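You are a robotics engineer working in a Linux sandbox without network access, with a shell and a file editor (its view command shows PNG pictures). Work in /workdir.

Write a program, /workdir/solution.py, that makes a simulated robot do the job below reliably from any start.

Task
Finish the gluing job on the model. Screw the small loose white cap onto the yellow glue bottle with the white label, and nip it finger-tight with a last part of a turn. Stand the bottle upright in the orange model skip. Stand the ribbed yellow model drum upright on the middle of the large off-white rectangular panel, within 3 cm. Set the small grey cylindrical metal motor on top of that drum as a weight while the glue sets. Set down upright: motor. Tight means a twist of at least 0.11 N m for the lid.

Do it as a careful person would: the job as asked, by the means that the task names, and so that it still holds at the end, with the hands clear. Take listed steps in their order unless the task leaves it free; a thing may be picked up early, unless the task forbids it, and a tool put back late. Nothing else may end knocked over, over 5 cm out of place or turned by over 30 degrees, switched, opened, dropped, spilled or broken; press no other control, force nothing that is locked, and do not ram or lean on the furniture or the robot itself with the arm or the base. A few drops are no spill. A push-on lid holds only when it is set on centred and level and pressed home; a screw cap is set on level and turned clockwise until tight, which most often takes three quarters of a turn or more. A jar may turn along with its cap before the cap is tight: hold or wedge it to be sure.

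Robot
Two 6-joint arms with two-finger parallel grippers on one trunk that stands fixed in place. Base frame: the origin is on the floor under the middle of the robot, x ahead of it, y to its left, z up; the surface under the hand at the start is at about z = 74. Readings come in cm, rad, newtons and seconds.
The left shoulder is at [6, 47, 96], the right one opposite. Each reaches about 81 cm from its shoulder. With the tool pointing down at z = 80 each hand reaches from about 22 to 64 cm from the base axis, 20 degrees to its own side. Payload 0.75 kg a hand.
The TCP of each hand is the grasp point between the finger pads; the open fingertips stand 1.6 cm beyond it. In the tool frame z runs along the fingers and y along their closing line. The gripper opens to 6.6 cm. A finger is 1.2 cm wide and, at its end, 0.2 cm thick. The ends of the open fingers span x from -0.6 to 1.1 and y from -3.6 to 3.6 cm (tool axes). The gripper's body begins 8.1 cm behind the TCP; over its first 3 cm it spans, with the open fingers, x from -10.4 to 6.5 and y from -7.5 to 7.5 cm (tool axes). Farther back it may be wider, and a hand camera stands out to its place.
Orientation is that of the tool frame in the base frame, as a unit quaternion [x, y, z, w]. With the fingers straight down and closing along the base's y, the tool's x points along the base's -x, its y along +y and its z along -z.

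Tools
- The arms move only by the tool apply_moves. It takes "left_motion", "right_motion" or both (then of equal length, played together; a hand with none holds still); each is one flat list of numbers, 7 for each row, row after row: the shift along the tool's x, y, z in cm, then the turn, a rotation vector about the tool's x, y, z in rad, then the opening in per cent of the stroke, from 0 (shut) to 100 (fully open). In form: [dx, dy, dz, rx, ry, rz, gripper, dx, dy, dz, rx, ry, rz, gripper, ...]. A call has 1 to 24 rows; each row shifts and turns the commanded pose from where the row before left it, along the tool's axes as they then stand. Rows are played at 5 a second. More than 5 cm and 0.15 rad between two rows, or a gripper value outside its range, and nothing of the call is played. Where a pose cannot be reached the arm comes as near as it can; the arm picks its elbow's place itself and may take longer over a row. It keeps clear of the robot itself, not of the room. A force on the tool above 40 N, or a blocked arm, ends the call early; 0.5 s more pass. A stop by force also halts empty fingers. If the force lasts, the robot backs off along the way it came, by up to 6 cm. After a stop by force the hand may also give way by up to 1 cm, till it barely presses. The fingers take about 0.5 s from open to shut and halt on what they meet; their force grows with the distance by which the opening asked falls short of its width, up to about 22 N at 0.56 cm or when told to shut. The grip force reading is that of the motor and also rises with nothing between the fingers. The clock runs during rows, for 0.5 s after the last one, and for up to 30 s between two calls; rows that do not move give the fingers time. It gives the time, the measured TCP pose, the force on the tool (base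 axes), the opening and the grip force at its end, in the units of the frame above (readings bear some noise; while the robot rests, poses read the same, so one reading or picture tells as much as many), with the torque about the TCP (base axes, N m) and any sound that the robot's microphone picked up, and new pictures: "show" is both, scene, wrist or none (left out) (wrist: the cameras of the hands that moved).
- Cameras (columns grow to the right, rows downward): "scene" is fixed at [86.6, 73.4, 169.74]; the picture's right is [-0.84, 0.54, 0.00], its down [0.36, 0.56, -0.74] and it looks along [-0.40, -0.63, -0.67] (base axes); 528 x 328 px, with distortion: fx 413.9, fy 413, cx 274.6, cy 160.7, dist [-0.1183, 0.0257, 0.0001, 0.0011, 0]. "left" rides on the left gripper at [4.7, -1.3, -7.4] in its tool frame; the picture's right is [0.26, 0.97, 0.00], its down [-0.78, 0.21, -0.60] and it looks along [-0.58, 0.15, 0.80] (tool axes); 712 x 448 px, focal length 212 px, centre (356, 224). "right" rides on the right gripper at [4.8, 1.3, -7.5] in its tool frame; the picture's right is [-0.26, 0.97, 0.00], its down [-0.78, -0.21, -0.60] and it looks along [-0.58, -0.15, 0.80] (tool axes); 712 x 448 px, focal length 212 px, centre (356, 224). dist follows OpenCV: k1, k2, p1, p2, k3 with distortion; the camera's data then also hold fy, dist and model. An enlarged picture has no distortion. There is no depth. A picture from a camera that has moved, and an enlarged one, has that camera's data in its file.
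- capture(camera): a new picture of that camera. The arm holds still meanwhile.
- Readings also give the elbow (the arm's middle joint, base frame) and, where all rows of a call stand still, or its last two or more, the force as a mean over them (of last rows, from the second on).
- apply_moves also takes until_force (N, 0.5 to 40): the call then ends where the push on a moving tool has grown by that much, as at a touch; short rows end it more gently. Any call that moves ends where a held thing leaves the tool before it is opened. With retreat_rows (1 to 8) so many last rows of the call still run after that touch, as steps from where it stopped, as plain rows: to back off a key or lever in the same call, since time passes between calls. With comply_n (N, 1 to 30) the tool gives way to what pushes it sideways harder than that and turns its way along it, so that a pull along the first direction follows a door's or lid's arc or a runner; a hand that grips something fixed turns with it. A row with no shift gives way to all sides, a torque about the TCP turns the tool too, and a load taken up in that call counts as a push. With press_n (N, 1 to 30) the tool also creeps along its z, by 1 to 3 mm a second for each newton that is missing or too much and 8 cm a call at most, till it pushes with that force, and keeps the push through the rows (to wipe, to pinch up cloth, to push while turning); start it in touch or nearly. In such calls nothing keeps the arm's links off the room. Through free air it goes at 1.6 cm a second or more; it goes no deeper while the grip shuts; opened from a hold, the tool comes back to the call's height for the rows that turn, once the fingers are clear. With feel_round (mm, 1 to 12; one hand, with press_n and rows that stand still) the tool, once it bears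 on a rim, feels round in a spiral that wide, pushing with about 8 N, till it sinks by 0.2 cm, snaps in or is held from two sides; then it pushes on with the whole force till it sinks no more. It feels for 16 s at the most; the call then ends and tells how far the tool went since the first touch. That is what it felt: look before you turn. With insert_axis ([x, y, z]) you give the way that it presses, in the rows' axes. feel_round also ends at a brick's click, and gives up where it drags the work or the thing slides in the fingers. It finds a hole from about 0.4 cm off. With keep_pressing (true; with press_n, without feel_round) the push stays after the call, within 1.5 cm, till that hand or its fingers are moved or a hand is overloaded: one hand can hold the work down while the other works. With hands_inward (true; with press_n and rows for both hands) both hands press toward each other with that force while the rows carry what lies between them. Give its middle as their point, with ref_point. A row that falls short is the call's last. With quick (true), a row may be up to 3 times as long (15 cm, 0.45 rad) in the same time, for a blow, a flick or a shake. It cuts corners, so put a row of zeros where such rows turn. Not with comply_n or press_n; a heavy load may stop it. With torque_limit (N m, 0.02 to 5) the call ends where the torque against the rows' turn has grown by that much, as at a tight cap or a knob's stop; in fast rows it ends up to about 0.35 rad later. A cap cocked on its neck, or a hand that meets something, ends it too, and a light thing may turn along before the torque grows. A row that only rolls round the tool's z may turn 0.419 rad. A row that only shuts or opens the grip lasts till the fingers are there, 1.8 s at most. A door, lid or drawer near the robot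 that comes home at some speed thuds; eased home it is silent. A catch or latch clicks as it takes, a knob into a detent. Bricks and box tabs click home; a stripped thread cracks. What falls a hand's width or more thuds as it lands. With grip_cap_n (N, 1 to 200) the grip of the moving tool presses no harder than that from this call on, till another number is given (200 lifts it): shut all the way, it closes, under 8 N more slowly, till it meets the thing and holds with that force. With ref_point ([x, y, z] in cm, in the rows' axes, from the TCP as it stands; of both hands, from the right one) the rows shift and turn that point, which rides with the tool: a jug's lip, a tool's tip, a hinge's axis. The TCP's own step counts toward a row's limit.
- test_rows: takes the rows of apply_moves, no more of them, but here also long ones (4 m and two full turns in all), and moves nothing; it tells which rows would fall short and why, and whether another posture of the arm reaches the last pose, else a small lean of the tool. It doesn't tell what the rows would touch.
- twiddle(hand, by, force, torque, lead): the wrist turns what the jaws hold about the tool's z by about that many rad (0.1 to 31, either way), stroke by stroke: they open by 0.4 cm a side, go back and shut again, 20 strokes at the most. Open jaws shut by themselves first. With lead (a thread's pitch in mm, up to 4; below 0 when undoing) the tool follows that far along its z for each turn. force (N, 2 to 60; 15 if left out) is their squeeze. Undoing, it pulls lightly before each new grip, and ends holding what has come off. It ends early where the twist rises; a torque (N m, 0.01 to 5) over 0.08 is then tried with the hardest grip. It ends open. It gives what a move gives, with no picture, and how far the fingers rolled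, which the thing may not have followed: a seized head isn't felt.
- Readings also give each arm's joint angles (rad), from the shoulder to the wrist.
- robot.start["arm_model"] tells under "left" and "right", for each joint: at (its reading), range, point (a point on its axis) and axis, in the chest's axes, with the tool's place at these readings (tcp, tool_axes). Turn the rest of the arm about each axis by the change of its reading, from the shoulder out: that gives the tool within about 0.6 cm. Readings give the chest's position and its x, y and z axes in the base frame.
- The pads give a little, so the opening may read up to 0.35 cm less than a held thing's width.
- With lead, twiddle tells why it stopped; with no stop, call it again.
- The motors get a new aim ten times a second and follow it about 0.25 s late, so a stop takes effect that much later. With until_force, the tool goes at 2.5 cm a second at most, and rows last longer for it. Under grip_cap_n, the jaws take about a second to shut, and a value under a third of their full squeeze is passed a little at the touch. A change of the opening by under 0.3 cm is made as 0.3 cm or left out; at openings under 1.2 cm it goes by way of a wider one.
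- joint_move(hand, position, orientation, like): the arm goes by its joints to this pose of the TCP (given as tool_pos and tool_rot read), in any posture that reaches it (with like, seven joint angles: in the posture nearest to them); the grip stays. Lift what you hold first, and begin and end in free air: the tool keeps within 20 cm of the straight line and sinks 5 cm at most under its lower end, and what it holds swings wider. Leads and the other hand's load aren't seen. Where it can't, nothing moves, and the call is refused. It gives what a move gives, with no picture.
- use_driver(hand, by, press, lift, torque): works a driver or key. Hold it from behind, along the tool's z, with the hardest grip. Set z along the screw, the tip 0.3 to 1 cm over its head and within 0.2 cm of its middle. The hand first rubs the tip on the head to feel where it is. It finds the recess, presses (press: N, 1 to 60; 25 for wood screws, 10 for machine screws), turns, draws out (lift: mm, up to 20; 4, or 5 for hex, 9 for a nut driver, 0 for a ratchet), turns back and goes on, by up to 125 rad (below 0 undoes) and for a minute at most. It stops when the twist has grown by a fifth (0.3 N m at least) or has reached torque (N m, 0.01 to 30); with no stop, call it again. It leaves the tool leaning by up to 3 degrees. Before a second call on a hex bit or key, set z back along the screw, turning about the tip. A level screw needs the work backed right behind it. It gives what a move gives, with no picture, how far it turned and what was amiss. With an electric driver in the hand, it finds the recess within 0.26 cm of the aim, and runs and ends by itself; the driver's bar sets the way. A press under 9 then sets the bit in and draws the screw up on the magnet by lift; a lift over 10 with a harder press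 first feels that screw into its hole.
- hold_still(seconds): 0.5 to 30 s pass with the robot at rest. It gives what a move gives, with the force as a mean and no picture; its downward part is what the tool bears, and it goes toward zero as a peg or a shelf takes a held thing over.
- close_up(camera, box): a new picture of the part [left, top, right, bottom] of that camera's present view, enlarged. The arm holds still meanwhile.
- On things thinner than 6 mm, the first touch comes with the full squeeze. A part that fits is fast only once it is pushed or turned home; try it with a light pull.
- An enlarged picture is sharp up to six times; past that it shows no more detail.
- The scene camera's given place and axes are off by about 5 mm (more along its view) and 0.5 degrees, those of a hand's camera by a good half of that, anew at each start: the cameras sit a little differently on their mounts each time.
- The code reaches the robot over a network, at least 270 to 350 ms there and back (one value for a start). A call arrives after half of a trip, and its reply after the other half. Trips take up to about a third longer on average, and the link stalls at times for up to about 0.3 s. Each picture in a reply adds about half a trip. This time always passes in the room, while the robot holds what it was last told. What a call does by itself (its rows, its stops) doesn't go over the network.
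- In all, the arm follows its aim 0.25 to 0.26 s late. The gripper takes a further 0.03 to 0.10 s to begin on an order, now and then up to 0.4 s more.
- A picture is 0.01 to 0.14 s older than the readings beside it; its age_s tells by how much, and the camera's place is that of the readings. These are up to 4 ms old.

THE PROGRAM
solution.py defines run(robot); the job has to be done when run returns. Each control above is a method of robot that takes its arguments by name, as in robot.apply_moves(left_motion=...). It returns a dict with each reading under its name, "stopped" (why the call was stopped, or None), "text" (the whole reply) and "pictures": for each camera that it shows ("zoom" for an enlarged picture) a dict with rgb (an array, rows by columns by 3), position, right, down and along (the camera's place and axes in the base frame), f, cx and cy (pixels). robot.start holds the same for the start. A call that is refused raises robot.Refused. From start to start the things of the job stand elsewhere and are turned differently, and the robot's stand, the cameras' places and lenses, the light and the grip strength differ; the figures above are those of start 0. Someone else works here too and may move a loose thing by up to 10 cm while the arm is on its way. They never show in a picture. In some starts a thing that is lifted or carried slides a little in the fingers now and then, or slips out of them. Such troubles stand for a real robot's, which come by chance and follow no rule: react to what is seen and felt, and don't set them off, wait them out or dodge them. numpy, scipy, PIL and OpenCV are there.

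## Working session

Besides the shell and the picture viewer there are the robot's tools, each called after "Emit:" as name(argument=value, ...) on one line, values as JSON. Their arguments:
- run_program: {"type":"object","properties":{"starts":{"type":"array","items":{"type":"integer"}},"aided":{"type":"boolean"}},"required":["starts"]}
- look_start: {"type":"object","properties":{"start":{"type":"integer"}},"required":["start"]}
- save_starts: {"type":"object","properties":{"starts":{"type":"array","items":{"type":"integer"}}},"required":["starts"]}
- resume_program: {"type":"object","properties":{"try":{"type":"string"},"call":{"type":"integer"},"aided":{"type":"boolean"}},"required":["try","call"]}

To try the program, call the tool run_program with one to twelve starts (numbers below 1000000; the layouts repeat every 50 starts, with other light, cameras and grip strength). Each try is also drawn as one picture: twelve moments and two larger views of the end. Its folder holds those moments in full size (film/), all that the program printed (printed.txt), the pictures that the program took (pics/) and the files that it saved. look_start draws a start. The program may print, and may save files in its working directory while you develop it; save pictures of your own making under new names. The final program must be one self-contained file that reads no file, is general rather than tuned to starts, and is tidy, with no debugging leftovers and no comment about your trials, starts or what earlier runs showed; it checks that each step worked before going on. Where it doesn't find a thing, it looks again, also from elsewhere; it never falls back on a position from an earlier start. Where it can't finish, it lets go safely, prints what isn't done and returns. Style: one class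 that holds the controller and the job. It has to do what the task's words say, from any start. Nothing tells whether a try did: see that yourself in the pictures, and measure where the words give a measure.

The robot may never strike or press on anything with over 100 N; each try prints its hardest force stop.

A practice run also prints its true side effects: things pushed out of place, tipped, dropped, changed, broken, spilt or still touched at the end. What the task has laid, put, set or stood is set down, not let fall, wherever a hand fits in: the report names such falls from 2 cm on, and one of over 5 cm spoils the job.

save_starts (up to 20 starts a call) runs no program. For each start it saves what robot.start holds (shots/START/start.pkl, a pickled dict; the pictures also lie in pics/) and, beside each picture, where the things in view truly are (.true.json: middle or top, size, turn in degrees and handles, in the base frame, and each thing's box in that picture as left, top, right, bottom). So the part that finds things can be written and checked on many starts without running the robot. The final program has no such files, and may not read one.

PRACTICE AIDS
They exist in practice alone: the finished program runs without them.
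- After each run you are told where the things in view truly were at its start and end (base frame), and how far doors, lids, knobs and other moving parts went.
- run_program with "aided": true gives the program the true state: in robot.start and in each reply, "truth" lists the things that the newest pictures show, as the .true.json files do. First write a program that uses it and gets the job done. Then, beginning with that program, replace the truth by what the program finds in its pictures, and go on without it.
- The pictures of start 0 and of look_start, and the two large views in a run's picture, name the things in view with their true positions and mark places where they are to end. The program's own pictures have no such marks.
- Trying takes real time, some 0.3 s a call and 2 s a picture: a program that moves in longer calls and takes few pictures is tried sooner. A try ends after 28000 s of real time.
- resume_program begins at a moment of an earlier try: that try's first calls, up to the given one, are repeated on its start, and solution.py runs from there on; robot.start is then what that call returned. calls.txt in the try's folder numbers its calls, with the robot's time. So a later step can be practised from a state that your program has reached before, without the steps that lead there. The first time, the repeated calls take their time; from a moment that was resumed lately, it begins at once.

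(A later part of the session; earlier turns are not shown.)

```bash
cd /workdir && cat sol_dev.py && cat src/g_ctrl.py
```

```text
import sys; sys.path.insert(0,'/workdir')
from dev import *
def run(robot): devrun(robot)

# ---------------------------------------------------------------------------------------------
# The robot and its job

class Setback(Exception):
    """A step did not work out. The job looks at the bench again and goes on from what it finds."""


class GluingJob:
    def __init__(self, robot):
        self.robot = robot
        self.troubles = (Setback, robot.Refused, np.linalg.LinAlgError)
        self.left, self.right = self.arms = [make_arm(name, robot.start) for name in ("left", "right")]
        self.reading = None
        self.take_readings(robot.start)
        for arm in self.arms:
            view = make_view(robot.start["pictures"][arm.name])
            position, axes, _ = read_pose(arm, arm.q)
            arm.camera, arm.camera_axes = (view.position - position) @ axes, axes.T @ view.axes
        self.scene_picture = robot.start["pictures"]["scene"]
        self.scene = make_view(self.scene_picture)
        self.bench_map = self.spots = None
        *self.things, self.neck = make_things()
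        self.panel, self.skip, self.drum, self.bottle, self.motor, self.cap = self.things
        self.capped = False

    # Moving

    def take_readings(self, reply):
        """Note where the joints stand; the pose readings are finer than those of the joints."""
        self.reading = reply
        for arm in self.arms:
            q = np.array(reply[arm.name + "_joint angles"])[JOINTS]
            position, axes, jacobian = read_pose(arm, q)
            read_axes = Rotation.from_quat(reply[arm.name + "_tool_rot"]).as_matrix()
            weights = np.array([0.1, 0.1, 0.1, 1, 1, 1])
            miss = np.r_[reply[arm.name + "_tool_pos"] - position, turn_vector(read_axes @ axes.T)] * weights
            jacobian = jacobian * weights[:, None]
            q = q + np.linalg.solve(jacobian.T @ jacobian + 0.3 * np.eye(6), jacobian.T @ miss)
            if arm.q is not None:
                arm.play = arm.play + arm.q - q
            arm.q, arm.width = q, reply[arm.name + "_grip_width"]

    def play_rows(self, arm, rows, aim=None, **options):
        """Play rows of six numbers with the arm's present opening. aim is where they lead the joints, and
        with what lead. Gives why the arm stopped early, or None."""
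        percent = float(np.clip(100 * arm.opening / STROKE, 0, 100))
        for first in range(0, len(rows), 24):
            motion = [float(value) for row in rows[first:first + 24] for value in (*row, percent)]
            reply = self.robot.apply_moves(**{arm.name + "_motion": motion}, **options)
            stopped = reply["stopped"] or ("out of reach" if "out of reach" in reply["text"] else None)
            if stopped:
                break
        arm.q, arm.play = aim or (arm.q, arm.play)
        self.take_readings(reply)
        if stopped or "press_n" in options:
            arm.play = SAG
        return stopped

    def follow(self, arm, path, touch=False):
        """Lead the joints along a path; in a short move through free air, learn their friction."""
        rows, play, run = rows_along(arm, path)
        reversed_, short = play * arm.play < -0.5 * arm.band ** 2, np.abs(path - arm.q).max() < 0.25
        stopped = self.play_rows(arm, rows, (path[-1], play))
        if stopped:
            raise Setback(f"the {arm.name} arm stopped: {stopped}")
        if not touch:
            shortfall = (path[-1] - arm.q) * np.sign(run) * reversed_ * short
            arm.band = np.clip(arm.band + 0.3 * shortfall, 0.5 * JOINT_PLAY, 1.8 * JOINT_PLAY)
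            arm.play = np.where(np.abs(run) > 0.002, np.sign(run) * arm.band, np.clip(arm.play, -arm.band, arm.band))

    def relax(self, arm, play=np.zeros(6)):
        """Take the push off a hand that bears on something, but for this lead of its joints."""
        (position, axes, _), (goal, goal_axes, _) = read_pose(arm, arm.q + arm.play), read_pose(arm, arm.q + play)
        row = np.r_[(goal - position) @ axes, turn_vector(axes.T @ goal_axes)] / 2
        self.play_rows(arm, [row, row], (arm.q, play))

    def roll(self, arm, angle, step, **options):
        """Turn the last joint alone. Gives why it stopped early, or None."""
        count = max(1, math.ceil(abs(angle) / step))
        aim = arm.q + [0, 0, 0, 0, 0, angle * np.sign(arm.axes[5] @ arm.tcp_axes[:, 2])], arm.play
        return self.play_rows(arm, [[0, 0, 0, 0, 0, angle / count]] * count, aim, **options)

    def pose(self, arm):
        return true_pose(arm, arm.q)[:2]

    def move(self, arm, *poses, step=2.5, touch=False):
        """Go straight from pose to pose, with a gentle start and stop."""
        poses = [self.pose(arm), *poses]
        spins = [turn_vector(after[1] @ before[1].T) for before, after in zip(poses, poses[1:])]
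        way = np.cumsum([0] + [max(norm(after[0] - before[0]) / step, norm(spin) / 0.1, 1e-3)
                               for before, after, spin in zip(poses, poses[1:], spins)])
        q, path = arm.q, []
        for stop in np.interp(eased(way[-1]) * way[-1], way, np.arange(len(way))):
            leg = min(int(stop), len(spins) - 1)
            (start, axes), end, part = poses[leg], poses[leg + 1][0], stop - leg
            q = solve_joints(arm, start + (end - start) * part, turn(spins[leg] * part) @ axes, q)
            path.append(q)
        self.follow(arm, path, touch)

    def settle(self, arm, position, axes, tolerance=0.15):
        """Go to a pose nearby, and again while friction leaves the hand short of it."""
        for _ in range(4):
            now, now_axes = self.pose(arm)
            if norm(now - position) < tolerance and norm(turn_vector(axes @ now_axes.T)[:2]) < 0.02:
                break
            self.move(arm, (position, axes), step=1.5)

    def bodies(self, *without):
        """The convex bodies of the things that are not in a hand."""
        return [body for thing in self.loose_things() if thing.position is not None
                and all(thing is not other for other in without) for body in bodies_of(thing)]

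    def ground(self, *without, hand=()):
        """Height maps of all that a hand has to keep clear of, with the bodies of the other hand if given."""
        return height_maps([PLATFORM, *self.bodies(*without), *hand])

    def ground_for(self, arm):
        return self.ground(hand=self.hand_in_place(self.other(arm)))

    def hand_in_place(self, arm):
        position, axes = self.pose(arm)
        return [position + body @ axes.T for body in hand_bodies(arm.width)]

    def other(self, arm):
        return self.left if arm is self.right else self.right

    def sweep(self, arm, goal):
        """Go to a posture by the joints. Rows cannot lead the wrist through its straight position, so that
        stretch is left to the robot's own joint move."""
        _, *crossing, _ = waypoints(arm.q, goal)
        if crossing:
            enter, leave = crossing
            self.follow(arm, joint_path(arm, arm.q, enter))
            position, axes, _ = read_pose(arm, leave)
            reply = self.robot.joint_move(hand=arm.name, position=position.tolist(), like=np.insert(leave, 2, 0).tolist(),
                                          orientation=Rotation.from_matrix(axes).as_quat().tolist())
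            arm.q, arm.play = leave, SAG
            self.take_readings(reply)
        self.follow(arm, joint_path(arm, arm.q, goal))

    def travel(self, arm, position, axes):
        """Bring a hand to a pose: up as far as needed, across by the joints, and down."""
        heights, points, (start, start_axes) = self.ground_for(arm)[2], points_with_load(arm), self.pose(arm)
        for level in BENCH_Z + np.array([10, 13, 16, 19, 22, 26, 30]):
            ends = [np.r_[place[:2], max(place[2], level)] for place in (start, position)]
            first = solve_joints(arm, ends[0], start_axes, arm.q)
            last = solve_joints(arm, ends[1], axes, posture(arm, ends[1], axes))
            stops = waypoints(first, last)
            poses = (true_pose(arm, q) for leg in zip(stops, stops[1:]) for q in joint_path(arm, *leg))
            if all(headroom(place + points @ turned.T, heights) > TRAVEL_HEIGHT for place, turned, _ in poses):
                break
        if ends[0][2] > start[2]:
            self.move(arm, (ends[0], start_axes))
        self.sweep(arm, last)
        if ends[1][2] > position[2]:
            self.move(arm, (position, axes))

    def park(self, arm):
        position = PARK * [1, arm.side, 1]
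        if norm(self.pose(arm)[0] - position) > 3:
            self.travel(arm, position, tool_axes(bearing(arm, position)))

    def set_opening(self, arm, width):
        arm.opening = width
        self.play_rows(arm, [[0] * 6])

    # Looking

    def hand_view(self, arm, picture):
        position, axes = self.pose(arm)
        view = make_view(picture, axes @ arm.camera_axes, position + axes @ arm.camera)
        for body in hand_bodies(arm.width)[:-len(HAND_BOXES)]:
            blank_out(view.clear, view, position + body @ axes.T, view.f * 0.012)
        return view

    def capture(self, arm):
        return self.hand_view(arm, self.robot.capture(camera=arm.name)["pictures"][arm.name])

    def scene_view(self, points):
        """An enlarged picture from the scene camera that holds these points, without the robot's arms."""
        local = (points - self.scene.position) @ make_view(self.scene_picture).axes
        rays = local[:, :2] / local[:, 2:]
        k1, k2 = self.scene_picture.get("dist", (0, 0))[:2]
        spread = np.minimum((rays ** 2).sum(1, keepdims=True), 1.0)
        pixels = self.scene.f * rays * (1 + k1 * spread + k2 * spread ** 2) + self.scene.centre
        picture = self.robot.close_up(camera="scene", box=zoom_box(pixels, self.scene.size))["pictures"]["zoom"]
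        view = make_view(picture, self.scene.axes, self.scene.position)
        for arm in self.arms:
            position, axes = self.pose(arm)
            wrist, elbow = position - WRIST_LENGTH * axes[:, 2], np.array(self.reading[arm.name + "_elbow"])
            links = [np.vstack([end + 4 * np.vstack([np.eye(3), -np.eye(3)]) for end in (elbow, joint)])
                     for joint in (wrist, arm.shoulder)]
            for body in links + self.hand_in_place(arm):
                blank_out(view.clear, view, body, view.f * 0.002)
        return view

    def scene_views(self):
        return [self.scene_view(on_bench(list(itertools.product(xs, ys)))) for xs, ys in SCENE_TILES]

    def hand_views(self, height):
        """Pictures of the bench from both hands, which then go back to rest."""
        views = []
        for arm in self.arms:
            for x, y, lean in LOOKOUTS:
                self.travel(arm, np.array([x, y * arm.side, height]), tool_axes(0, lean))
                views.append(self.look(arm))
            self.park(arm)
        return views

    def look(self, arm):
        """A picture from a hand, which also corrects what is known of the hand's pose."""
        view = self.capture(arm)
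        cov = register(view, self.bench_map, 1.2)
        if cov is not None:
            learn_pose(arm, view, cov)
            position, axes = self.pose(arm)
            view.position, view.axes = position + axes @ arm.camera, axes @ arm.camera_axes
        return view

    def map_bench(self):
        """Look over the bench with all three cameras, bring them into one frame and find the things."""
        shots = []
        for arm in self.arms:
            self.park(arm)
        for arm in self.arms:
            pictures = [self.robot.start["pictures"][arm.name]]
            for x, y, lean in LOOKOUTS:
                self.travel(arm, np.array([x, y * arm.side, LOOKOUT_Z]), tool_axes(0, lean))
                pictures.append(self.robot.capture(camera=arm.name)["pictures"][arm.name])
                shots.append((arm, arm.q, pictures[-1]))
            arm.camera = locate_camera(arm, [make_view(picture) for picture in pictures])
            self.park(arm)
        scene_views = self.scene_views()
        hand_views, now = [], [arm.q for arm in self.arms]
        for arm, arm.q, picture in shots:
            hand_views.append(self.hand_view(arm, picture))
        scene_map = merge_textures([bench_texture(view) for view in scene_views])
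        tilt = scene_tilt(self.scene, scene_map, [view for view in hand_views if register(view, scene_map, 4.0) is not None])
        for view in scene_views + [self.scene]:
            view.axes = tilt @ view.axes
        texture, seen = merge_textures([bench_texture(view) for view in scene_views])
        self.bench_map, matched = (texture, seen / 8), []
        for (arm, arm.q, _), view in zip(shots, hand_views):
            cov = register(view, self.bench_map, 4.0)
            if cov is not None:
                learn_pose(arm, view, cov)
                matched.append(view)
        self.left.q, self.right.q = now
        self.survey(scene_views + matched)
        bare = bare_bench(self.bench_map, matched) | (height_maps(self.bodies())[1] > BENCH_Z)
        room, inland = (ndimage.distance_transform_edt(area)[::16, ::16] * MAP_CELL
                        for area in (bare, ndimage.binary_fill_holes(bare)))
        self.spots = map_points(np.argwhere((room > 3.0) & (inland > 4.5)) * 16)
        self.bench_map = merge_textures([self.bench_map] + [bench_texture(view) for view in matched])

    def footing(self, thing, place):
        """A place at the height of what a thing would stand on there."""
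        for support, floor in ((self.panel, self.panel.height), (self.skip, SKIP_FLOOR)):
            if thing.round and support.position is not None:
                if (np.abs((place - support.position) @ support.axes)[:2] < support.half).all():
                    return on_bench(place, floor)
        return on_bench(place)

    def fit_among_others(self, thing, views, position, axes):
        """Fit a thing near a pose, leaving out what the round things before it hide."""
        others = [other for other in self.things if other is not thing and other.round and other.position is not None]
        top, open_views = position + thing.height * UP, []
        for view in views:
            nearer = [other for other in others
                      if norm(other.position + other.height * UP - view.position) < norm(top - view.position)]
            open_views.append(masked(view, [body for other in nearer for body in bodies_of(other)]))
        return fit_resting(open_views, thing, position, axes)

    def search(self, thing, views, near=None, lying=False):
        """Search the views for a thing, apart from the others; for a lying one only on or near the bare bench.
        Gives the best telling fit, or None."""
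        def allowed(places):
            result = (np.abs(places - WORK_MIDDLE)[..., :2] < SEARCH_AREA).all(-1)
            if near is not None:
                result &= norm((places - near)[..., :2]) < 14
            if lying:
                result &= KDTree(self.spots).query(places)[0] < 8
            for other in self.things:
                if other is not thing and thing.round and other.round and other.position is not None:
                    result &= norm((places - other.position - other.axes @ other.middle)[..., :2]) > other.half[0] + 0.5
            return result
        fits = []
        for place, yaw in likely_places(views, thing, allowed, lying)[:12 if near is None else 4]:
            foot = self.footing(thing, place)
            if lying:
                both = [self.fit_among_others(thing, views, foot + thing.half[0] * UP - axes @ thing.middle, axes)
                        for axes in (tool_axes(yaw, math.pi / 2), tool_axes(yaw, -math.pi / 2))]
                fits += [max(both, key=functools.partial(bung_sign, views, thing))] if thing is self.drum else both
            else:
                fits.append(self.fit_among_others(thing, views, foot, turn([0, 0, yaw])))
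            if best_of(fits, SURE):
                break
        return best_of(fits, thing.telling)

    def find(self, thing, views, near=None):
        """Fit a thing where it was last seen or where the job puts it, or else search for it."""
        poses = [] if thing.position is None else [(thing.position, thing.axes)]
        if thing.round and near is None and self.carrier(thing).position is not None and not self.in_place(thing):
            poses.append((self.goal(thing), np.eye(3)))
        fits = [self.fit_among_others(thing, views, *pose) for pose in poses]
        if near is not None and math.isnan(fits[0].score):
            return None if thing.round else SimpleNamespace(position=thing.position, axes=thing.axes, score=0.0)
        known = best_of(fits, FAIR)
        to_beat = known.score + CLEARLY if known else FAIR
        return best_of(fits, thing.telling) or best_of([self.search(thing, views, near)], to_beat) or known
```

```bash
cd /workdir && cat src/h_job.py
```

```text
    def survey(self, views):
        """Find all things in the views; a tall one may have fallen over. Gives those that were not found."""
        lost = []
        for thing in self.things:
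            fit = self.find(thing, views)
            if thing.position is not None and thing.height > 2 * thing.half[0]:
                if fit is None or (fit.score < SURE and norm(fit.position - thing.position) > 1.5):
                    fit = best_of([fit, self.search(thing, views, lying=True)], FAIR)
            if fit is None:
                lost.append(thing)
            else:
                thing.position, thing.axes = fit.position, fit.axes
        return lost

    def loose_things(self):
        return [thing for thing in self.things if all(thing is not arm.held for arm in self.arms)]

    def watch(self, arm, *needed):
        """Look from a hand and bring up to date how it holds its load and where the things in view stand.
        The needed things have to be seen, and none may have been moved."""
        view = self.look(arm)
        if arm.held is not None:
            self.measure_load(arm, view)
        for thing in self.loose_things():
            wanted, fit = any(thing is other for other in needed), self.find(thing, [view], thing.position)
            if fit is None and wanted:
                raise Setback(f"the {thing.name} is not where it was")
            moved = fit is not None and norm(fit.position - thing.position) > 1.5
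            if wanted or (moved and fit.score > SURE and view.matched):
                thing.position, thing.axes = fit.position, fit.axes
                if moved:
                    raise Setback(f"the {thing.name} has been moved")

    def measure_load(self, arm, view):
        """Measure how a thing sits between the fingers; it may have slid or swung about the pads.
        Against a background of its own colour only a clear change counts."""
        thing, (position, axes) = arm.held, self.pose(arm)
        if not self.grips(arm, thing):
            raise Setback(f"the {thing.name} has slipped out of the fingers")
        thing.position, thing.axes = position + axes @ arm.load, axes @ arm.load_axes
        spread = np.zeros((6, 6))
        spread[:3, :3], spread[3:, 3:] = axes * [0.4, 0.1, 0.4], axes * [0.02, 0.08, 0.02]
        spread[:3, 3:] = np.cross(spread[3:, 3:].T, thing.position - position - axes @ PAD_POINT).T
        doubt = spread @ spread.T
        kept = fit_outline([view], thing, thing.position, thing.axes, 0.02 * doubt, 0.2)
        slides = (0.0,) if kept.score > SURE else np.arange(0, thing.height - arm.grasp.height + 1.2, 0.7)
        fit = best_of([fit_outline([view], thing, thing.position - slide * UP, thing.axes, doubt, 0.6) for slide in slides],
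                      min(SURE, max(FAIR, kept.score) + CLEARLY))
        if fit is not None:
            slide, thing.position, thing.axes = norm(fit.position - thing.position), fit.position, fit.axes
            arm.load, arm.load_axes = (fit.position - position) @ axes, axes.T @ fit.axes
            if slide > 0.8:
                raise Setback(f"the {thing.name} has slid in the fingers")

    def grips(self, arm, thing):
        return arm.opening == 0 and abs(arm.width - 2 * thing.half[0]) < 0.6

    # Handling things

    def grip(self, arm, thing, position, axes, tolerance=0.15):
        """Bring the open fingers exactly to a pose, and shut them on a thing."""
        self.settle(arm, position, axes, tolerance)
        if norm(self.pose(arm)[0] - position) > 0.8:
            raise Setback(f"the {arm.name} hand does not get to the {thing.name}")
        self.set_opening(arm, 0.0)
        if not self.grips(arm, thing):
            raise Setback(f"the fingers have missed the {thing.name}")

    def reach_for(self, thing, grasp):
        """Put the open fingers round a thing, and shut them."""
        arm = grasp.arm
        position, axes = grasp_pose(grasp, grip_spot(thing))
        hover = hover_height(thing, grasp) * UP
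        arm.opening = grasp.width
        self.travel(arm, position + hover, axes)
        self.watch(arm, thing)
        position, axes = grasp_pose(grasp, grip_spot(thing))
        self.settle(arm, position + hover, axes, 0.4)
        self.move(arm, (position + 0.8 * UP, axes), step=1.5)
        self.watch(arm, thing)
        self.grip(arm, thing, *grasp_pose(grasp, grip_spot(thing)))

    def pick_up(self, thing, grasp):
        arm = grasp.arm
        self.reach_for(thing, grasp)
        position, axes = self.pose(arm)
        arm.held, arm.grasp = thing, grasp
        arm.load, arm.load_axes = (thing.position - position) @ axes, axes.T @ thing.axes
        arm.load[1] = 0.0
        self.move(arm, (position + (CARRY_HEIGHT + 0.3) * UP, axes), step=1.0, touch=True)
        self.watch(arm)

    def carry_pose(self, grasp, foot, swing):
        """The tool's pose at which its load is upright at a place."""
        arm = grasp.arm
        axes = tool_axes(bearing(arm, foot) + swing, grasp.lean)
        axes = turn(np.cross(axes @ arm.load_axes[:, 2], UP)) @ axes
        return foot - axes @ arm.load, axes

    def carry(self, grasp, goal, *needed):
        """Carry the load to above a goal, round the other things rather than over them, and look on the
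        way. goal is a function, as each look may correct it."""
        arm = grasp.arm
        for _ in range(10):
            path = self.carry_path(grasp, goal())
            self.move(arm, *path[:7])
            self.watch(arm, *(needed if len(path) <= 7 else ()))
            if len(path) <= 7:
                return
        raise Setback(f"the {arm.held.name} did not get to its place")

    def carry_path(self, grasp, goal):
        arm = grasp.arm
        ground = [heights + EXTRA_HEIGHT * (heights > BENCH_Z) for heights in self.ground_for(arm)]
        start, axes, points = arm.held.position, self.pose(arm)[1], points_with_load(arm)
        swing = wrap(math.atan2(-axes[0, 1], axes[1, 1]) - bearing(arm, start))
        detours = norm(self.spots - on_bench(start)) + norm(self.spots - on_bench(goal)) - norm((goal - start)[:2])
        best = None
        for via in [(start + goal) / 2, *self.spots[(detours > 0.5) & (detours < 10)][::3]]:
            corners = on_bench([start, via, goal])
            way = np.r_[0, np.cumsum(norm(np.diff(corners, axis=0)) + 1e-6)]
            stops = np.linspace(0, way[-1], int(max(way[-1] / 2, abs(grasp.swing - swing) / 0.15)) + 2)
            feet = np.array([np.interp(stops, way, column) for column in corners.T]).T
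            poses = [self.carry_pose(grasp, foot, angle)
                     for foot, angle in zip(feet, np.linspace(swing, grasp.swing, len(feet)))]
            lifts = np.array([CARRY_HEIGHT - headroom(place + points @ turned.T, ground[int(2 < stop < way[-1] - 2)])
                              for (place, turned), stop in zip(poses, stops)])
            lifts = ndimage.maximum_filter1d(lifts, 3)
            poses = [(place + lift * UP, turned) for (place, turned), lift in zip(poses, lifts)]
            cost = way[-1] * np.mean(1 + 0.1 * lifts ** 2) + 100 * any(strain(arm, *pose) == math.inf for pose in poses)
            if best is None or cost < best[0]:
                best = cost, poses
        return best[1]

    def set_down(self, grasp, foot):
        """Stand the load at a place below it, let go and rise."""
        arm = grasp.arm
        position, axes = self.carry_pose(grasp, foot, grasp.swing)
        self.settle(arm, np.r_[position[:2], self.pose(arm)[0][2]], axes, 0.3)
        self.move(arm, (position + 0.7 * UP, axes), step=1.5)
        self.measure_load(arm, self.look(arm))
        position, axes = self.carry_pose(grasp, foot, grasp.swing)
        self.settle(arm, position + 0.6 * UP, axes, 0.2)
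        self.move(arm, (position - 0.3 * UP, axes), step=0.6, touch=True)
        self.leave_load(grasp, foot[2], np.eye(3))

    def leave_load(self, grasp, level, axes):
        """Let go of a load that rests with its foot at this level, rise, and see that it stays."""
        arm, thing = grasp.arm, grasp.arm.held
        position, hand_axes = self.pose(arm)
        thing.position, thing.axes = np.r_[(position + hand_axes @ arm.load)[:2], level], axes
        self.let_go(arm, grasp.width, hover_height(thing, grasp))
        self.watch(arm, thing)

    def let_go(self, arm, width, rise):
        position, axes = self.pose(arm)
        arm.held = None
        self.relax(arm)
        self.set_opening(arm, width)
        self.move(arm, (position + rise * UP, axes), step=1.5, touch=True)

    def plan_transfer(self, thing, start, goal, ground=None):
        """The best pair of grasps, of one arm and one lean, that takes a thing from start to goal."""
        best = SimpleNamespace(cost=math.inf)
        ground = ground or self.ground(thing)
        for arm in self.arms:
            for lean in LEANS:
                cost = 3 * abs(lean)
                if cost >= best.cost:
                    break
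                take = best_grasp(arm, thing, lean, start, ground)
                if cost + take.cost < best.cost:
                    leave = best_grasp(arm, thing, lean, goal, ground)
                    if cost + take.cost + leave.cost < best.cost:
                        best = SimpleNamespace(cost=cost + take.cost + leave.cost, take=take, leave=leave)
        return best

    def transfer(self, thing, plan, goal, *needed):
        self.park(self.other(plan.take.arm))
        self.pick_up(thing, plan.take)
        self.carry(plan.leave, goal, *needed)
        self.set_down(plan.leave, goal())

    def deliver(self, thing):
        """Bring a thing to its goal, or to a place on the way from which another grasp takes it there."""
        start, goal = thing.position, self.goal(thing)
        for other, place in itertools.product(self.movable(thing), (start, goal)):
            if norm((other.position - place)[:2]) < other.half[0] + (place is goal) * (thing.half[0] + 0.7):
                return self.make_room(thing, ELBOW_ROOM, place)
        ground = self.ground(thing)
        best, stop = self.plan_transfer(thing, start, goal, ground), None
        cost = best.cost
        spots = self.free_spots(thing)[::2]
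        detours = 0.03 * (norm(spots - start) + norm(spots - goal) - norm(goal - start))
        for index in np.argsort(detours):
            if RELAY_COST + detours[index] < cost and norm(spots[index] - start) > 3:
                first = self.plan_transfer(thing, start, spots[index], ground)
                total = RELAY_COST + detours[index] + first.cost
                total += self.plan_transfer(thing, spots[index], goal, ground).cost if total < cost else 0
                if total < cost:
                    cost, best, stop = total, first, spots[index]
        if cost == math.inf:
            self.make_room(thing, ELBOW_ROOM, start, goal)
        elif stop is None:
            self.transfer(thing, best, lambda: self.goal(thing), self.carrier(thing))
        else:
            self.transfer(thing, best, lambda: stop)

    def movable(self, thing):
        """The things of the job that may be moved out of a thing's way."""
        return [other for other in self.things if other.round and other is not thing and other is not self.carrier(thing)
                and not lies(other.axes) and (self.carrier(other) is thing or not self.in_place(other))]

    def make_room(self, thing, room, *places):
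        """Move away what stands nearest to the places at which a thing has to be handled."""
        def distance(points):
            return np.min([norm((points - place)[..., :2]) for place in places], axis=0)
        for other in sorted(self.movable(thing), key=lambda other: distance(other.position)):
            spots = self.free_spots(other)
            spots = spots[distance(spots) > room]
            if distance(other.position) < room and len(spots):
                spots = spots[np.argsort(norm(spots - other.position))[:24:2]]
                plan, spot = min(((self.plan_transfer(other, other.position, spot), spot) for spot in spots),
                                 key=lambda option: option[0].cost + 0.03 * norm(option[1] - other.position))
                if plan.cost < math.inf:
                    return self.transfer(other, plan, lambda: spot)
        raise Setback(f"there is no room to move the {thing.name}")
```

```bash
cd /workdir && cat src/i_cap.py src/j_main.py
```

```text
    # Capping

    def plan_capping(self):
        """The best place to cap the bottle at, with the grasps of the hand that holds it and of the hand
        that turns the cap, and the moves that bring bottle and cap to where these hands can take them."""
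        bottle, ground, options = self.bottle, self.ground(self.bottle, self.cap), []
        for holder in self.arms:
            for site in [bottle.position, *self.free_spots(bottle)]:
                top = site + (NECK_TOP + 1) * UP
                cost = strain(self.other(holder), top, tool_axes(0)) + strain(self.other(holder), top + 4 * UP, tool_axes(0))
                if cost < math.inf:
                    hold = best_grasp(holder, bottle, HOLD_LEAN, site, ground, HOLD_HEIGHT)
                    distance = norm(site - bottle.position)
                    options.append((cost / 2 + hold.cost + 0.02 * distance + RELAY_COST * (distance > 0), site, hold))
        best = SimpleNamespace(cost=math.inf)
        for cost, site, hold in sorted(options, key=lambda option: option[0])[:25]:
            if cost < best.cost:
                move = None if site is bottle.position else self.plan_transfer(bottle, bottle.position, site)
                cost += 0 if move is None else move.cost / 2
            if cost < best.cost:
                plan = self.plan_cap(site, hold)
                if cost + plan.cost < best.cost:
                    best, best.cost, best.bottle_move = plan, cost + plan.cost, move
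        return best

    def plan_cap(self, site, hold):
        """Where the cap has to stand to be taken from straight above while the other hand holds the bottle."""
        cap, capper, home = self.cap, self.other(hold.arm), self.bottle.position
        if self.in_place(cap):
            return SimpleNamespace(cost=0.0, site=site, hold=hold, cap_move=None)
        position, axes = grasp_pose(hold, site)
        self.bottle.position = site
        ground = self.ground(cap, hand=[position + body @ axes.T for body in hand_bodies(hold.width)])
        options = []
        for spot in [cap.position, *self.free_spots(cap)]:
            if norm(spot - site) < 22 or spot is cap.position:
                take = best_grasp(capper, cap, 0.0, spot, ground)
                options.append((take.cost + 0.03 * norm(spot - site) + RELAY_COST * (spot is not cap.position), spot, take))
        best = SimpleNamespace(cost=math.inf)
        for cost, spot, take in sorted(options, key=lambda option: option[0])[:6]:
            if cost < best.cost:
                move = None if spot is cap.position else self.plan_transfer(cap, cap.position, spot)
                cost += 0 if move is None else move.cost / 2
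                if cost < best.cost:
                    best = SimpleNamespace(cost=cost, site=site, hold=hold, spot=spot, take=take, cap_move=move)
        self.bottle.position = home
        return best

    def free_spots(self, thing):
        """Places on the bare bench where a thing can rest well apart from the others."""
        room = thing.grip_height if lies(thing.axes) else thing.half[0]
        taken = ndimage.distance_transform_edt(self.ground(thing)[0] <= BENCH_Z) * MAP_CELL < room + 1.5
        return self.spots[~taken[cells_of(self.spots)]]

    def hold_bottle(self, grasp):
        """Take the standing bottle from the side. A level hand sees no bench, so it steers by the bottle."""
        arm, bottle = grasp.arm, self.bottle
        arm.opening = grasp.width
        steep = tool_axes(bearing(arm, bottle.position), 0.6)
        self.travel(arm, bottle.position + 7 * UP - 10 * steep[:, 2], steep)
        self.watch(arm, bottle)
        foot = bottle.position
        position, axes = grasp_pose(grasp, foot)
        self.travel(arm, position + 7 * UP, axes)
        for lift in (3.0, 0.8):
            self.settle(arm, position + lift * UP, axes, 0.4)
            foot = self.find_neck(self.capture(arm), foot, 0.3)
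            position, axes = grasp_pose(grasp, foot)
        self.grip(arm, bottle, position, axes)
        self.relax(arm, SAG / 2)

    def find_neck(self, view, foot, height_doubt):
        """Where a view puts the foot of the bottle, by the yellow part above its label."""
        fit = fit_outline([view], self.neck, foot, np.eye(3), np.diag([0.5, 0.5, height_doubt, 0.01, 0.01, 0]) ** 2, 0.6)
        if not fit.score > self.neck.telling:
            raise Setback("the bottle is not where it was")
        return fit.position

    def capping_grasp(self, hold):
        """The grasp of the cap on the neck, rolled so that its strokes keep clear of the holding hand."""
        arm, foot = self.other(hold.arm), self.bottle.position
        swing = wrap(bearing(hold.arm, foot) + hold.swing - bearing(arm, foot))
        limit = arm.limits[5, 1] - FREE_ROLL - 0.11
        return SimpleNamespace(arm=arm, lean=0.0, swing=np.clip(swing, -limit, limit) + FREE_ROLL, width=3.4)

    def set_cap_on(self, grasp):
        """Centre the cap just over the neck and press it down onto the thread; if it stays on the rim, feel round."""
        arm = grasp.arm

        def over_neck(gap):
            return self.carry_pose(grasp, self.bottle.position + (NECK_TOP + gap) * UP, grasp.swing)
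        for attempt in range(12):
            self.move(arm, over_neck(0.4), step=0.6)
            self.watch(arm, self.bottle)
            if norm((self.cap.position - self.bottle.position)[:2]) < 0.18 + 0.02 * attempt:
                for push in ({"press_n": 8}, {"press_n": 12}, {"press_n": 8, "feel_round": 4}):
                    self.play_rows(arm, [[0] * 6] * 6, **push)
                    position, axes = self.pose(arm)
                    if (position + axes @ arm.load - self.bottle.position)[2] < NECK_TOP - 0.5 * CAP_DEPTH:
                        arm.held, self.cap.position, self.cap.axes = None, self.goal(self.cap), np.eye(3)
                        return
            self.move(arm, over_neck(1.3), step=0.8, touch=True)
        raise Setback("the cap did not go onto the neck")

    def stroke_start(self, grasp):
        foot = self.bottle.position
        return foot + (NECK_TOP - 0.7 + FINGERTIP) * UP, tool_axes(bearing(grasp.arm, foot) + grasp.swing)

    def regrip_cap(self, grasp, rolled=0.0):
        """Take the cap anew, with the hand rolled so far on from the start of a stroke."""
        arm, (position, axes) = grasp.arm, self.stroke_start(grasp)
        axes = axes @ turn([0, 0, rolled])
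        self.relax(arm)
        self.set_opening(arm, grasp.width)
        self.roll(arm, turn_vector(self.pose(arm)[1].T @ axes)[2], 0.3)
        self.grip(arm, self.cap, position, axes, tolerance=0.3)

    def tighten(self, grasp):
        """Turn the cap clockwise, stroke by stroke, till its twist stops the wrist; then nip it with a fresh grip.
        A cap that binds within the first strokes may be cocked, so it is backed off and started anew."""
        arm, strokes, snug = grasp.arm, 0, False
        for _ in range(20):
            self.regrip_cap(grasp)
            if not snug:
                snug = self.roll(arm, 2 * FREE_ROLL, 0.1, torque_limit=STOP_TORQUE) or self.twist(arm) > TIGHT_TORQUE
                strokes += 1
            elif not self.nip(arm):
                snug = False
            elif strokes >= LEAST_STROKES:
                return
            else:
                for _ in range(strokes + 1):
                    self.regrip_cap(grasp, 2 * FREE_ROLL)
                    self.roll(arm, -2 * FREE_ROLL, 0.1)
                strokes, snug = 0, False
        raise Setback("the cap does not get tight")

    def nip(self, arm):
        """Turn on in small steps till the twist is firm or the fingers slip. Gives whether the cap is tight."""
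        for _ in range(10):
            self.roll(arm, 0.035, 0.035)
            if self.twist(arm) > FIRM_TORQUE:
                break
        self.take_readings(self.robot.hold_still(seconds=0.5))
        return self.twist(arm) > TIGHT_TORQUE

    def twist(self, arm):
        """The torque against a clockwise turn of a hand that points down."""
        return self.reading[arm.name + "_wrist_torque"][2]

    def cap_bottle(self):
        """Bring bottle and cap to where both hands can work, or if they are there, screw the cap on."""
        bottle, cap = self.bottle, self.cap
        plan = self.plan_capping()
        if plan.cost == math.inf:
            return self.make_room(cap, 2 * ELBOW_ROOM, cap.position, bottle.position)
        if plan.bottle_move is not None:
            return self.transfer(bottle, plan.bottle_move, lambda: plan.site)
        if plan.cap_move is not None:
            return self.transfer(cap, plan.cap_move, lambda: plan.spot)
        holder, grasp = plan.hold.arm, self.capping_grasp(plan.hold)
        self.park(grasp.arm)
        self.hold_bottle(plan.hold)
        if self.in_place(cap):
            grasp.arm.opening = grasp.width
            position, axes = self.stroke_start(grasp)
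            self.travel(grasp.arm, position + 3 * UP, axes)
            self.watch(grasp.arm, bottle)
        else:
            self.pick_up(cap, plan.take)
            self.carry(grasp, lambda: bottle.position + NECK_TOP * UP, bottle)
            self.set_cap_on(grasp)
        self.tighten(grasp)
        self.capped, self.things = True, self.things[:-1]
        bottle.parts[1] = cap.parts[0] + (NECK_TOP - CAP_DEPTH - 0.3) * UP
        bottle.height = bottle.parts[1][:, 2].max()
        self.let_go(grasp.arm, grasp.width, 4.0)
        self.park(grasp.arm)
        self.let_go(holder, STROKE, 7.0)
        self.park(holder)

    # The job

    def carrier(self, thing):
        """What a thing is to end on or in."""
        return {"cap": self.bottle, "bottle": self.skip, "drum": self.panel, "motor": self.drum}[thing.name]

    def goal(self, thing):
        carrier = self.carrier(thing)
        height = {"cap": NECK_TOP - CAP_DEPTH, "bottle": SKIP_FLOOR}.get(thing.name, carrier.height)
        return carrier.position + height * UP

    def in_place(self, thing):
        if thing.position is None or self.carrier(thing).position is None:
            return False
        offset = thing.position - self.goal(thing)
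        return abs(offset[2]) < 0.5 and norm(offset) < (1.0 if self.carrier(thing).round else 2.0)

    def open_steps(self):
        """What is not done yet, in its order."""
        steps = [(not lies(thing.axes), f"stand the {thing.name} up again", functools.partial(self.stand_up, thing))
                 for thing in self.things]
        steps += [(self.capped, "screw the cap on", self.cap_bottle)]
        steps += [(self.in_place(thing), f"stand the {thing.name} on the {self.carrier(thing).name}",
                   functools.partial(self.deliver, thing)) for thing in (self.bottle, self.drum, self.motor)]
        return [(words, step) for done, words, step in steps if not done]

    def stand_up(self, thing):
        """Stand up a thing that has fallen over, or where no grasp allows that, turn it so that one does."""
        ground, spot, heading = self.ground(thing), grip_spot(thing), math.atan2(*thing.axes[1::-1, 2])
        grasps = [make_grasp(arm, thing, lean, wrap(heading - bearing(arm, spot)), thing.half[0], spot, ground)
                  for arm in self.arms for lean in (RAISING_LEAN, *LEANS)]
        grasp = min(grasps, key=lambda grasp: grasp.cost + (grasp.lean != RAISING_LEAN) * (RELAY_COST + abs(grasp.lean)))
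        if grasp.cost == math.inf:
            return self.make_room(thing, ELBOW_ROOM, spot)
        self.park(self.other(grasp.arm))
        self.pick_up(thing, grasp)
        self.put_aside(grasp.arm)

    def put_aside(self, arm):
        """Stand the load on a free place nearby."""
        thing, ground, lean = arm.held, self.ground_for(arm), arm.grasp.lean
        spots = self.free_spots(thing)
        spots = [self.footing(thing, thing.position)] if not len(spots) else spots[np.argsort(norm(spots - thing.position))]
        if lies(thing.axes) and lean != RAISING_LEAN:
            return self.lay_down(arm, spots[:60], ground)
        lean += lies(thing.axes) * math.pi / 2
        arm.grasp, spot = min(((best_grasp(arm, thing, lean, spot, ground), spot) for spot in spots[:60]),
                              key=lambda option: option[0].cost + 0.15 * norm(option[1] - thing.position))
        if lies(thing.axes):
            self.travel(arm, *self.carry_pose(arm.grasp, spot + 2 * CARRY_HEIGHT * UP, arm.grasp.swing))
            self.watch(arm)
        self.carry(arm.grasp, lambda: spot)
        self.set_down(arm.grasp, spot)

    def lay_down(self, arm, spots, ground):
        """Lay the load down on one of the spots, turned so that it can be stood up from there."""
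        thing, options = arm.held, []
        for spot, swing in itertools.product(spots, np.radians([-130, -100, 100, 130])):
            grasp, later = (make_grasp(arm, thing, lean, swing, thing.half[0], spot, ground)
                            for lean in (arm.grasp.lean, RAISING_LEAN))
            options.append((grasp.cost + min(later.cost, 10) + 0.15 * norm(spot - thing.position), grasp, spot))
        _, grasp, spot = min(options, key=lambda option: option[0])
        position, axes = grasp_pose(grasp, spot)
        self.travel(arm, position + CARRY_HEIGHT * UP, axes)
        self.watch(arm)
        gap = headroom(np.vstack(bodies_of(thing)), ground[0])
        self.move(arm, (self.pose(arm)[0] - (gap + 0.3) * UP, axes), step=0.6, touch=True)
        self.leave_load(grasp, BENCH_Z + thing.half[0], tool_axes(bearing(arm, spot) + grasp.swing, math.pi / 2))

    def clear_hands(self):
        """Stand down what a hand still holds, and bring both hands to rest, the upper one first."""
        for arm in sorted(self.arms, key=lambda arm: -self.pose(arm)[0][2]):
            thing = arm.held
            if thing is not None:
                self.take_readings(self.robot.hold_still(seconds=1.0))
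                if self.grips(arm, thing):
                    self.put_aside(arm)
                else:
                    thing.position, thing.axes, arm.held = self.footing(thing, thing.position), np.eye(3), None
            if arm.opening == 0:
                self.let_go(arm, min(STROKE, arm.width + 2.4), 5.0)
            self.park(arm)

    def take_stock(self):
        """Find all things anew with all three cameras; look again from lower down if any is missing."""
        self.clear_hands()
        views = self.hand_views(LOOKOUT_Z) + self.scene_views()
        if self.survey(views):
            close = self.hand_views(LOOKOUT_Z - 7)
            lost = self.survey(views + close) and self.survey(close)
            if lost:
                raise Setback("not found: " + ", ".join(thing.name for thing in lost))

    def work(self):
        """Take the open steps in their order, and take stock after each setback and at the end.
        Gives whether the job was then seen to be done."""
        setbacks = collections.Counter()
        known = all(thing.position is not None for thing in self.things)
        for _ in range(MOST_STEPS):
            try:
                if not known or not self.open_steps():
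                    self.take_stock()
                    if not self.open_steps():
                        return True
                known = True
                self.open_steps()[0][1]()
            except self.troubles as setback:
                print("Setback:", setback)
                known = False
                setbacks[str(setback)] += 1
                if setbacks[str(setback)] >= MOST_REPEATS:
                    break
        return False

    def run(self):
        with contextlib.suppress(*self.troubles):
            self.map_bench()
        if self.spots is not None and self.work():
            return
        for _ in range(3):
            with contextlib.suppress(*self.troubles):
                self.clear_hands()
        print("Not done:", "; ".join(words for words, _ in self.open_steps()) or "the last look at the finished work")


def run(robot):
    GluingJob(robot).run()
```

```bash
cd /workdir && cp job.py solution.py && python -c "
import ast,sys
src=open('solution.py').read()
t=ast.parse(src)
print([n.name for n in t.body if isinstance(n,ast.ClassDef)])
print(max(len(l) for l in src.splitlines()))
import re
print([l for l in src.splitlines() if 'print(' in l or 'open(' in l or 'truth' in l])
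names=set(re.findall(r'[A-Za-z_][A-Za-z_0-9]*',src))
for n in ast.walk(t):
    if isinstance(n,(ast.FunctionDef,)):
        if len(re.findall(r'\b'+n.name+r'\b',src))<2: print('unused',n.name)
for n in t.body:
    if isinstance(n,ast.Assign):
        for x in ast.walk(n.targets[0]):
            if isinstance(x,ast.Name) and len(re.findall(r'\b'+x.id+r'\b',src))<2: print('unused',x.id)
"
```

```text
['Setback', 'GluingJob']
125
['                print("Setback:", setback)', '        print("Not done:", "; ".join(words for words, _ in self.open_steps()) or "the last look at the finished work")']
unused __init__
```

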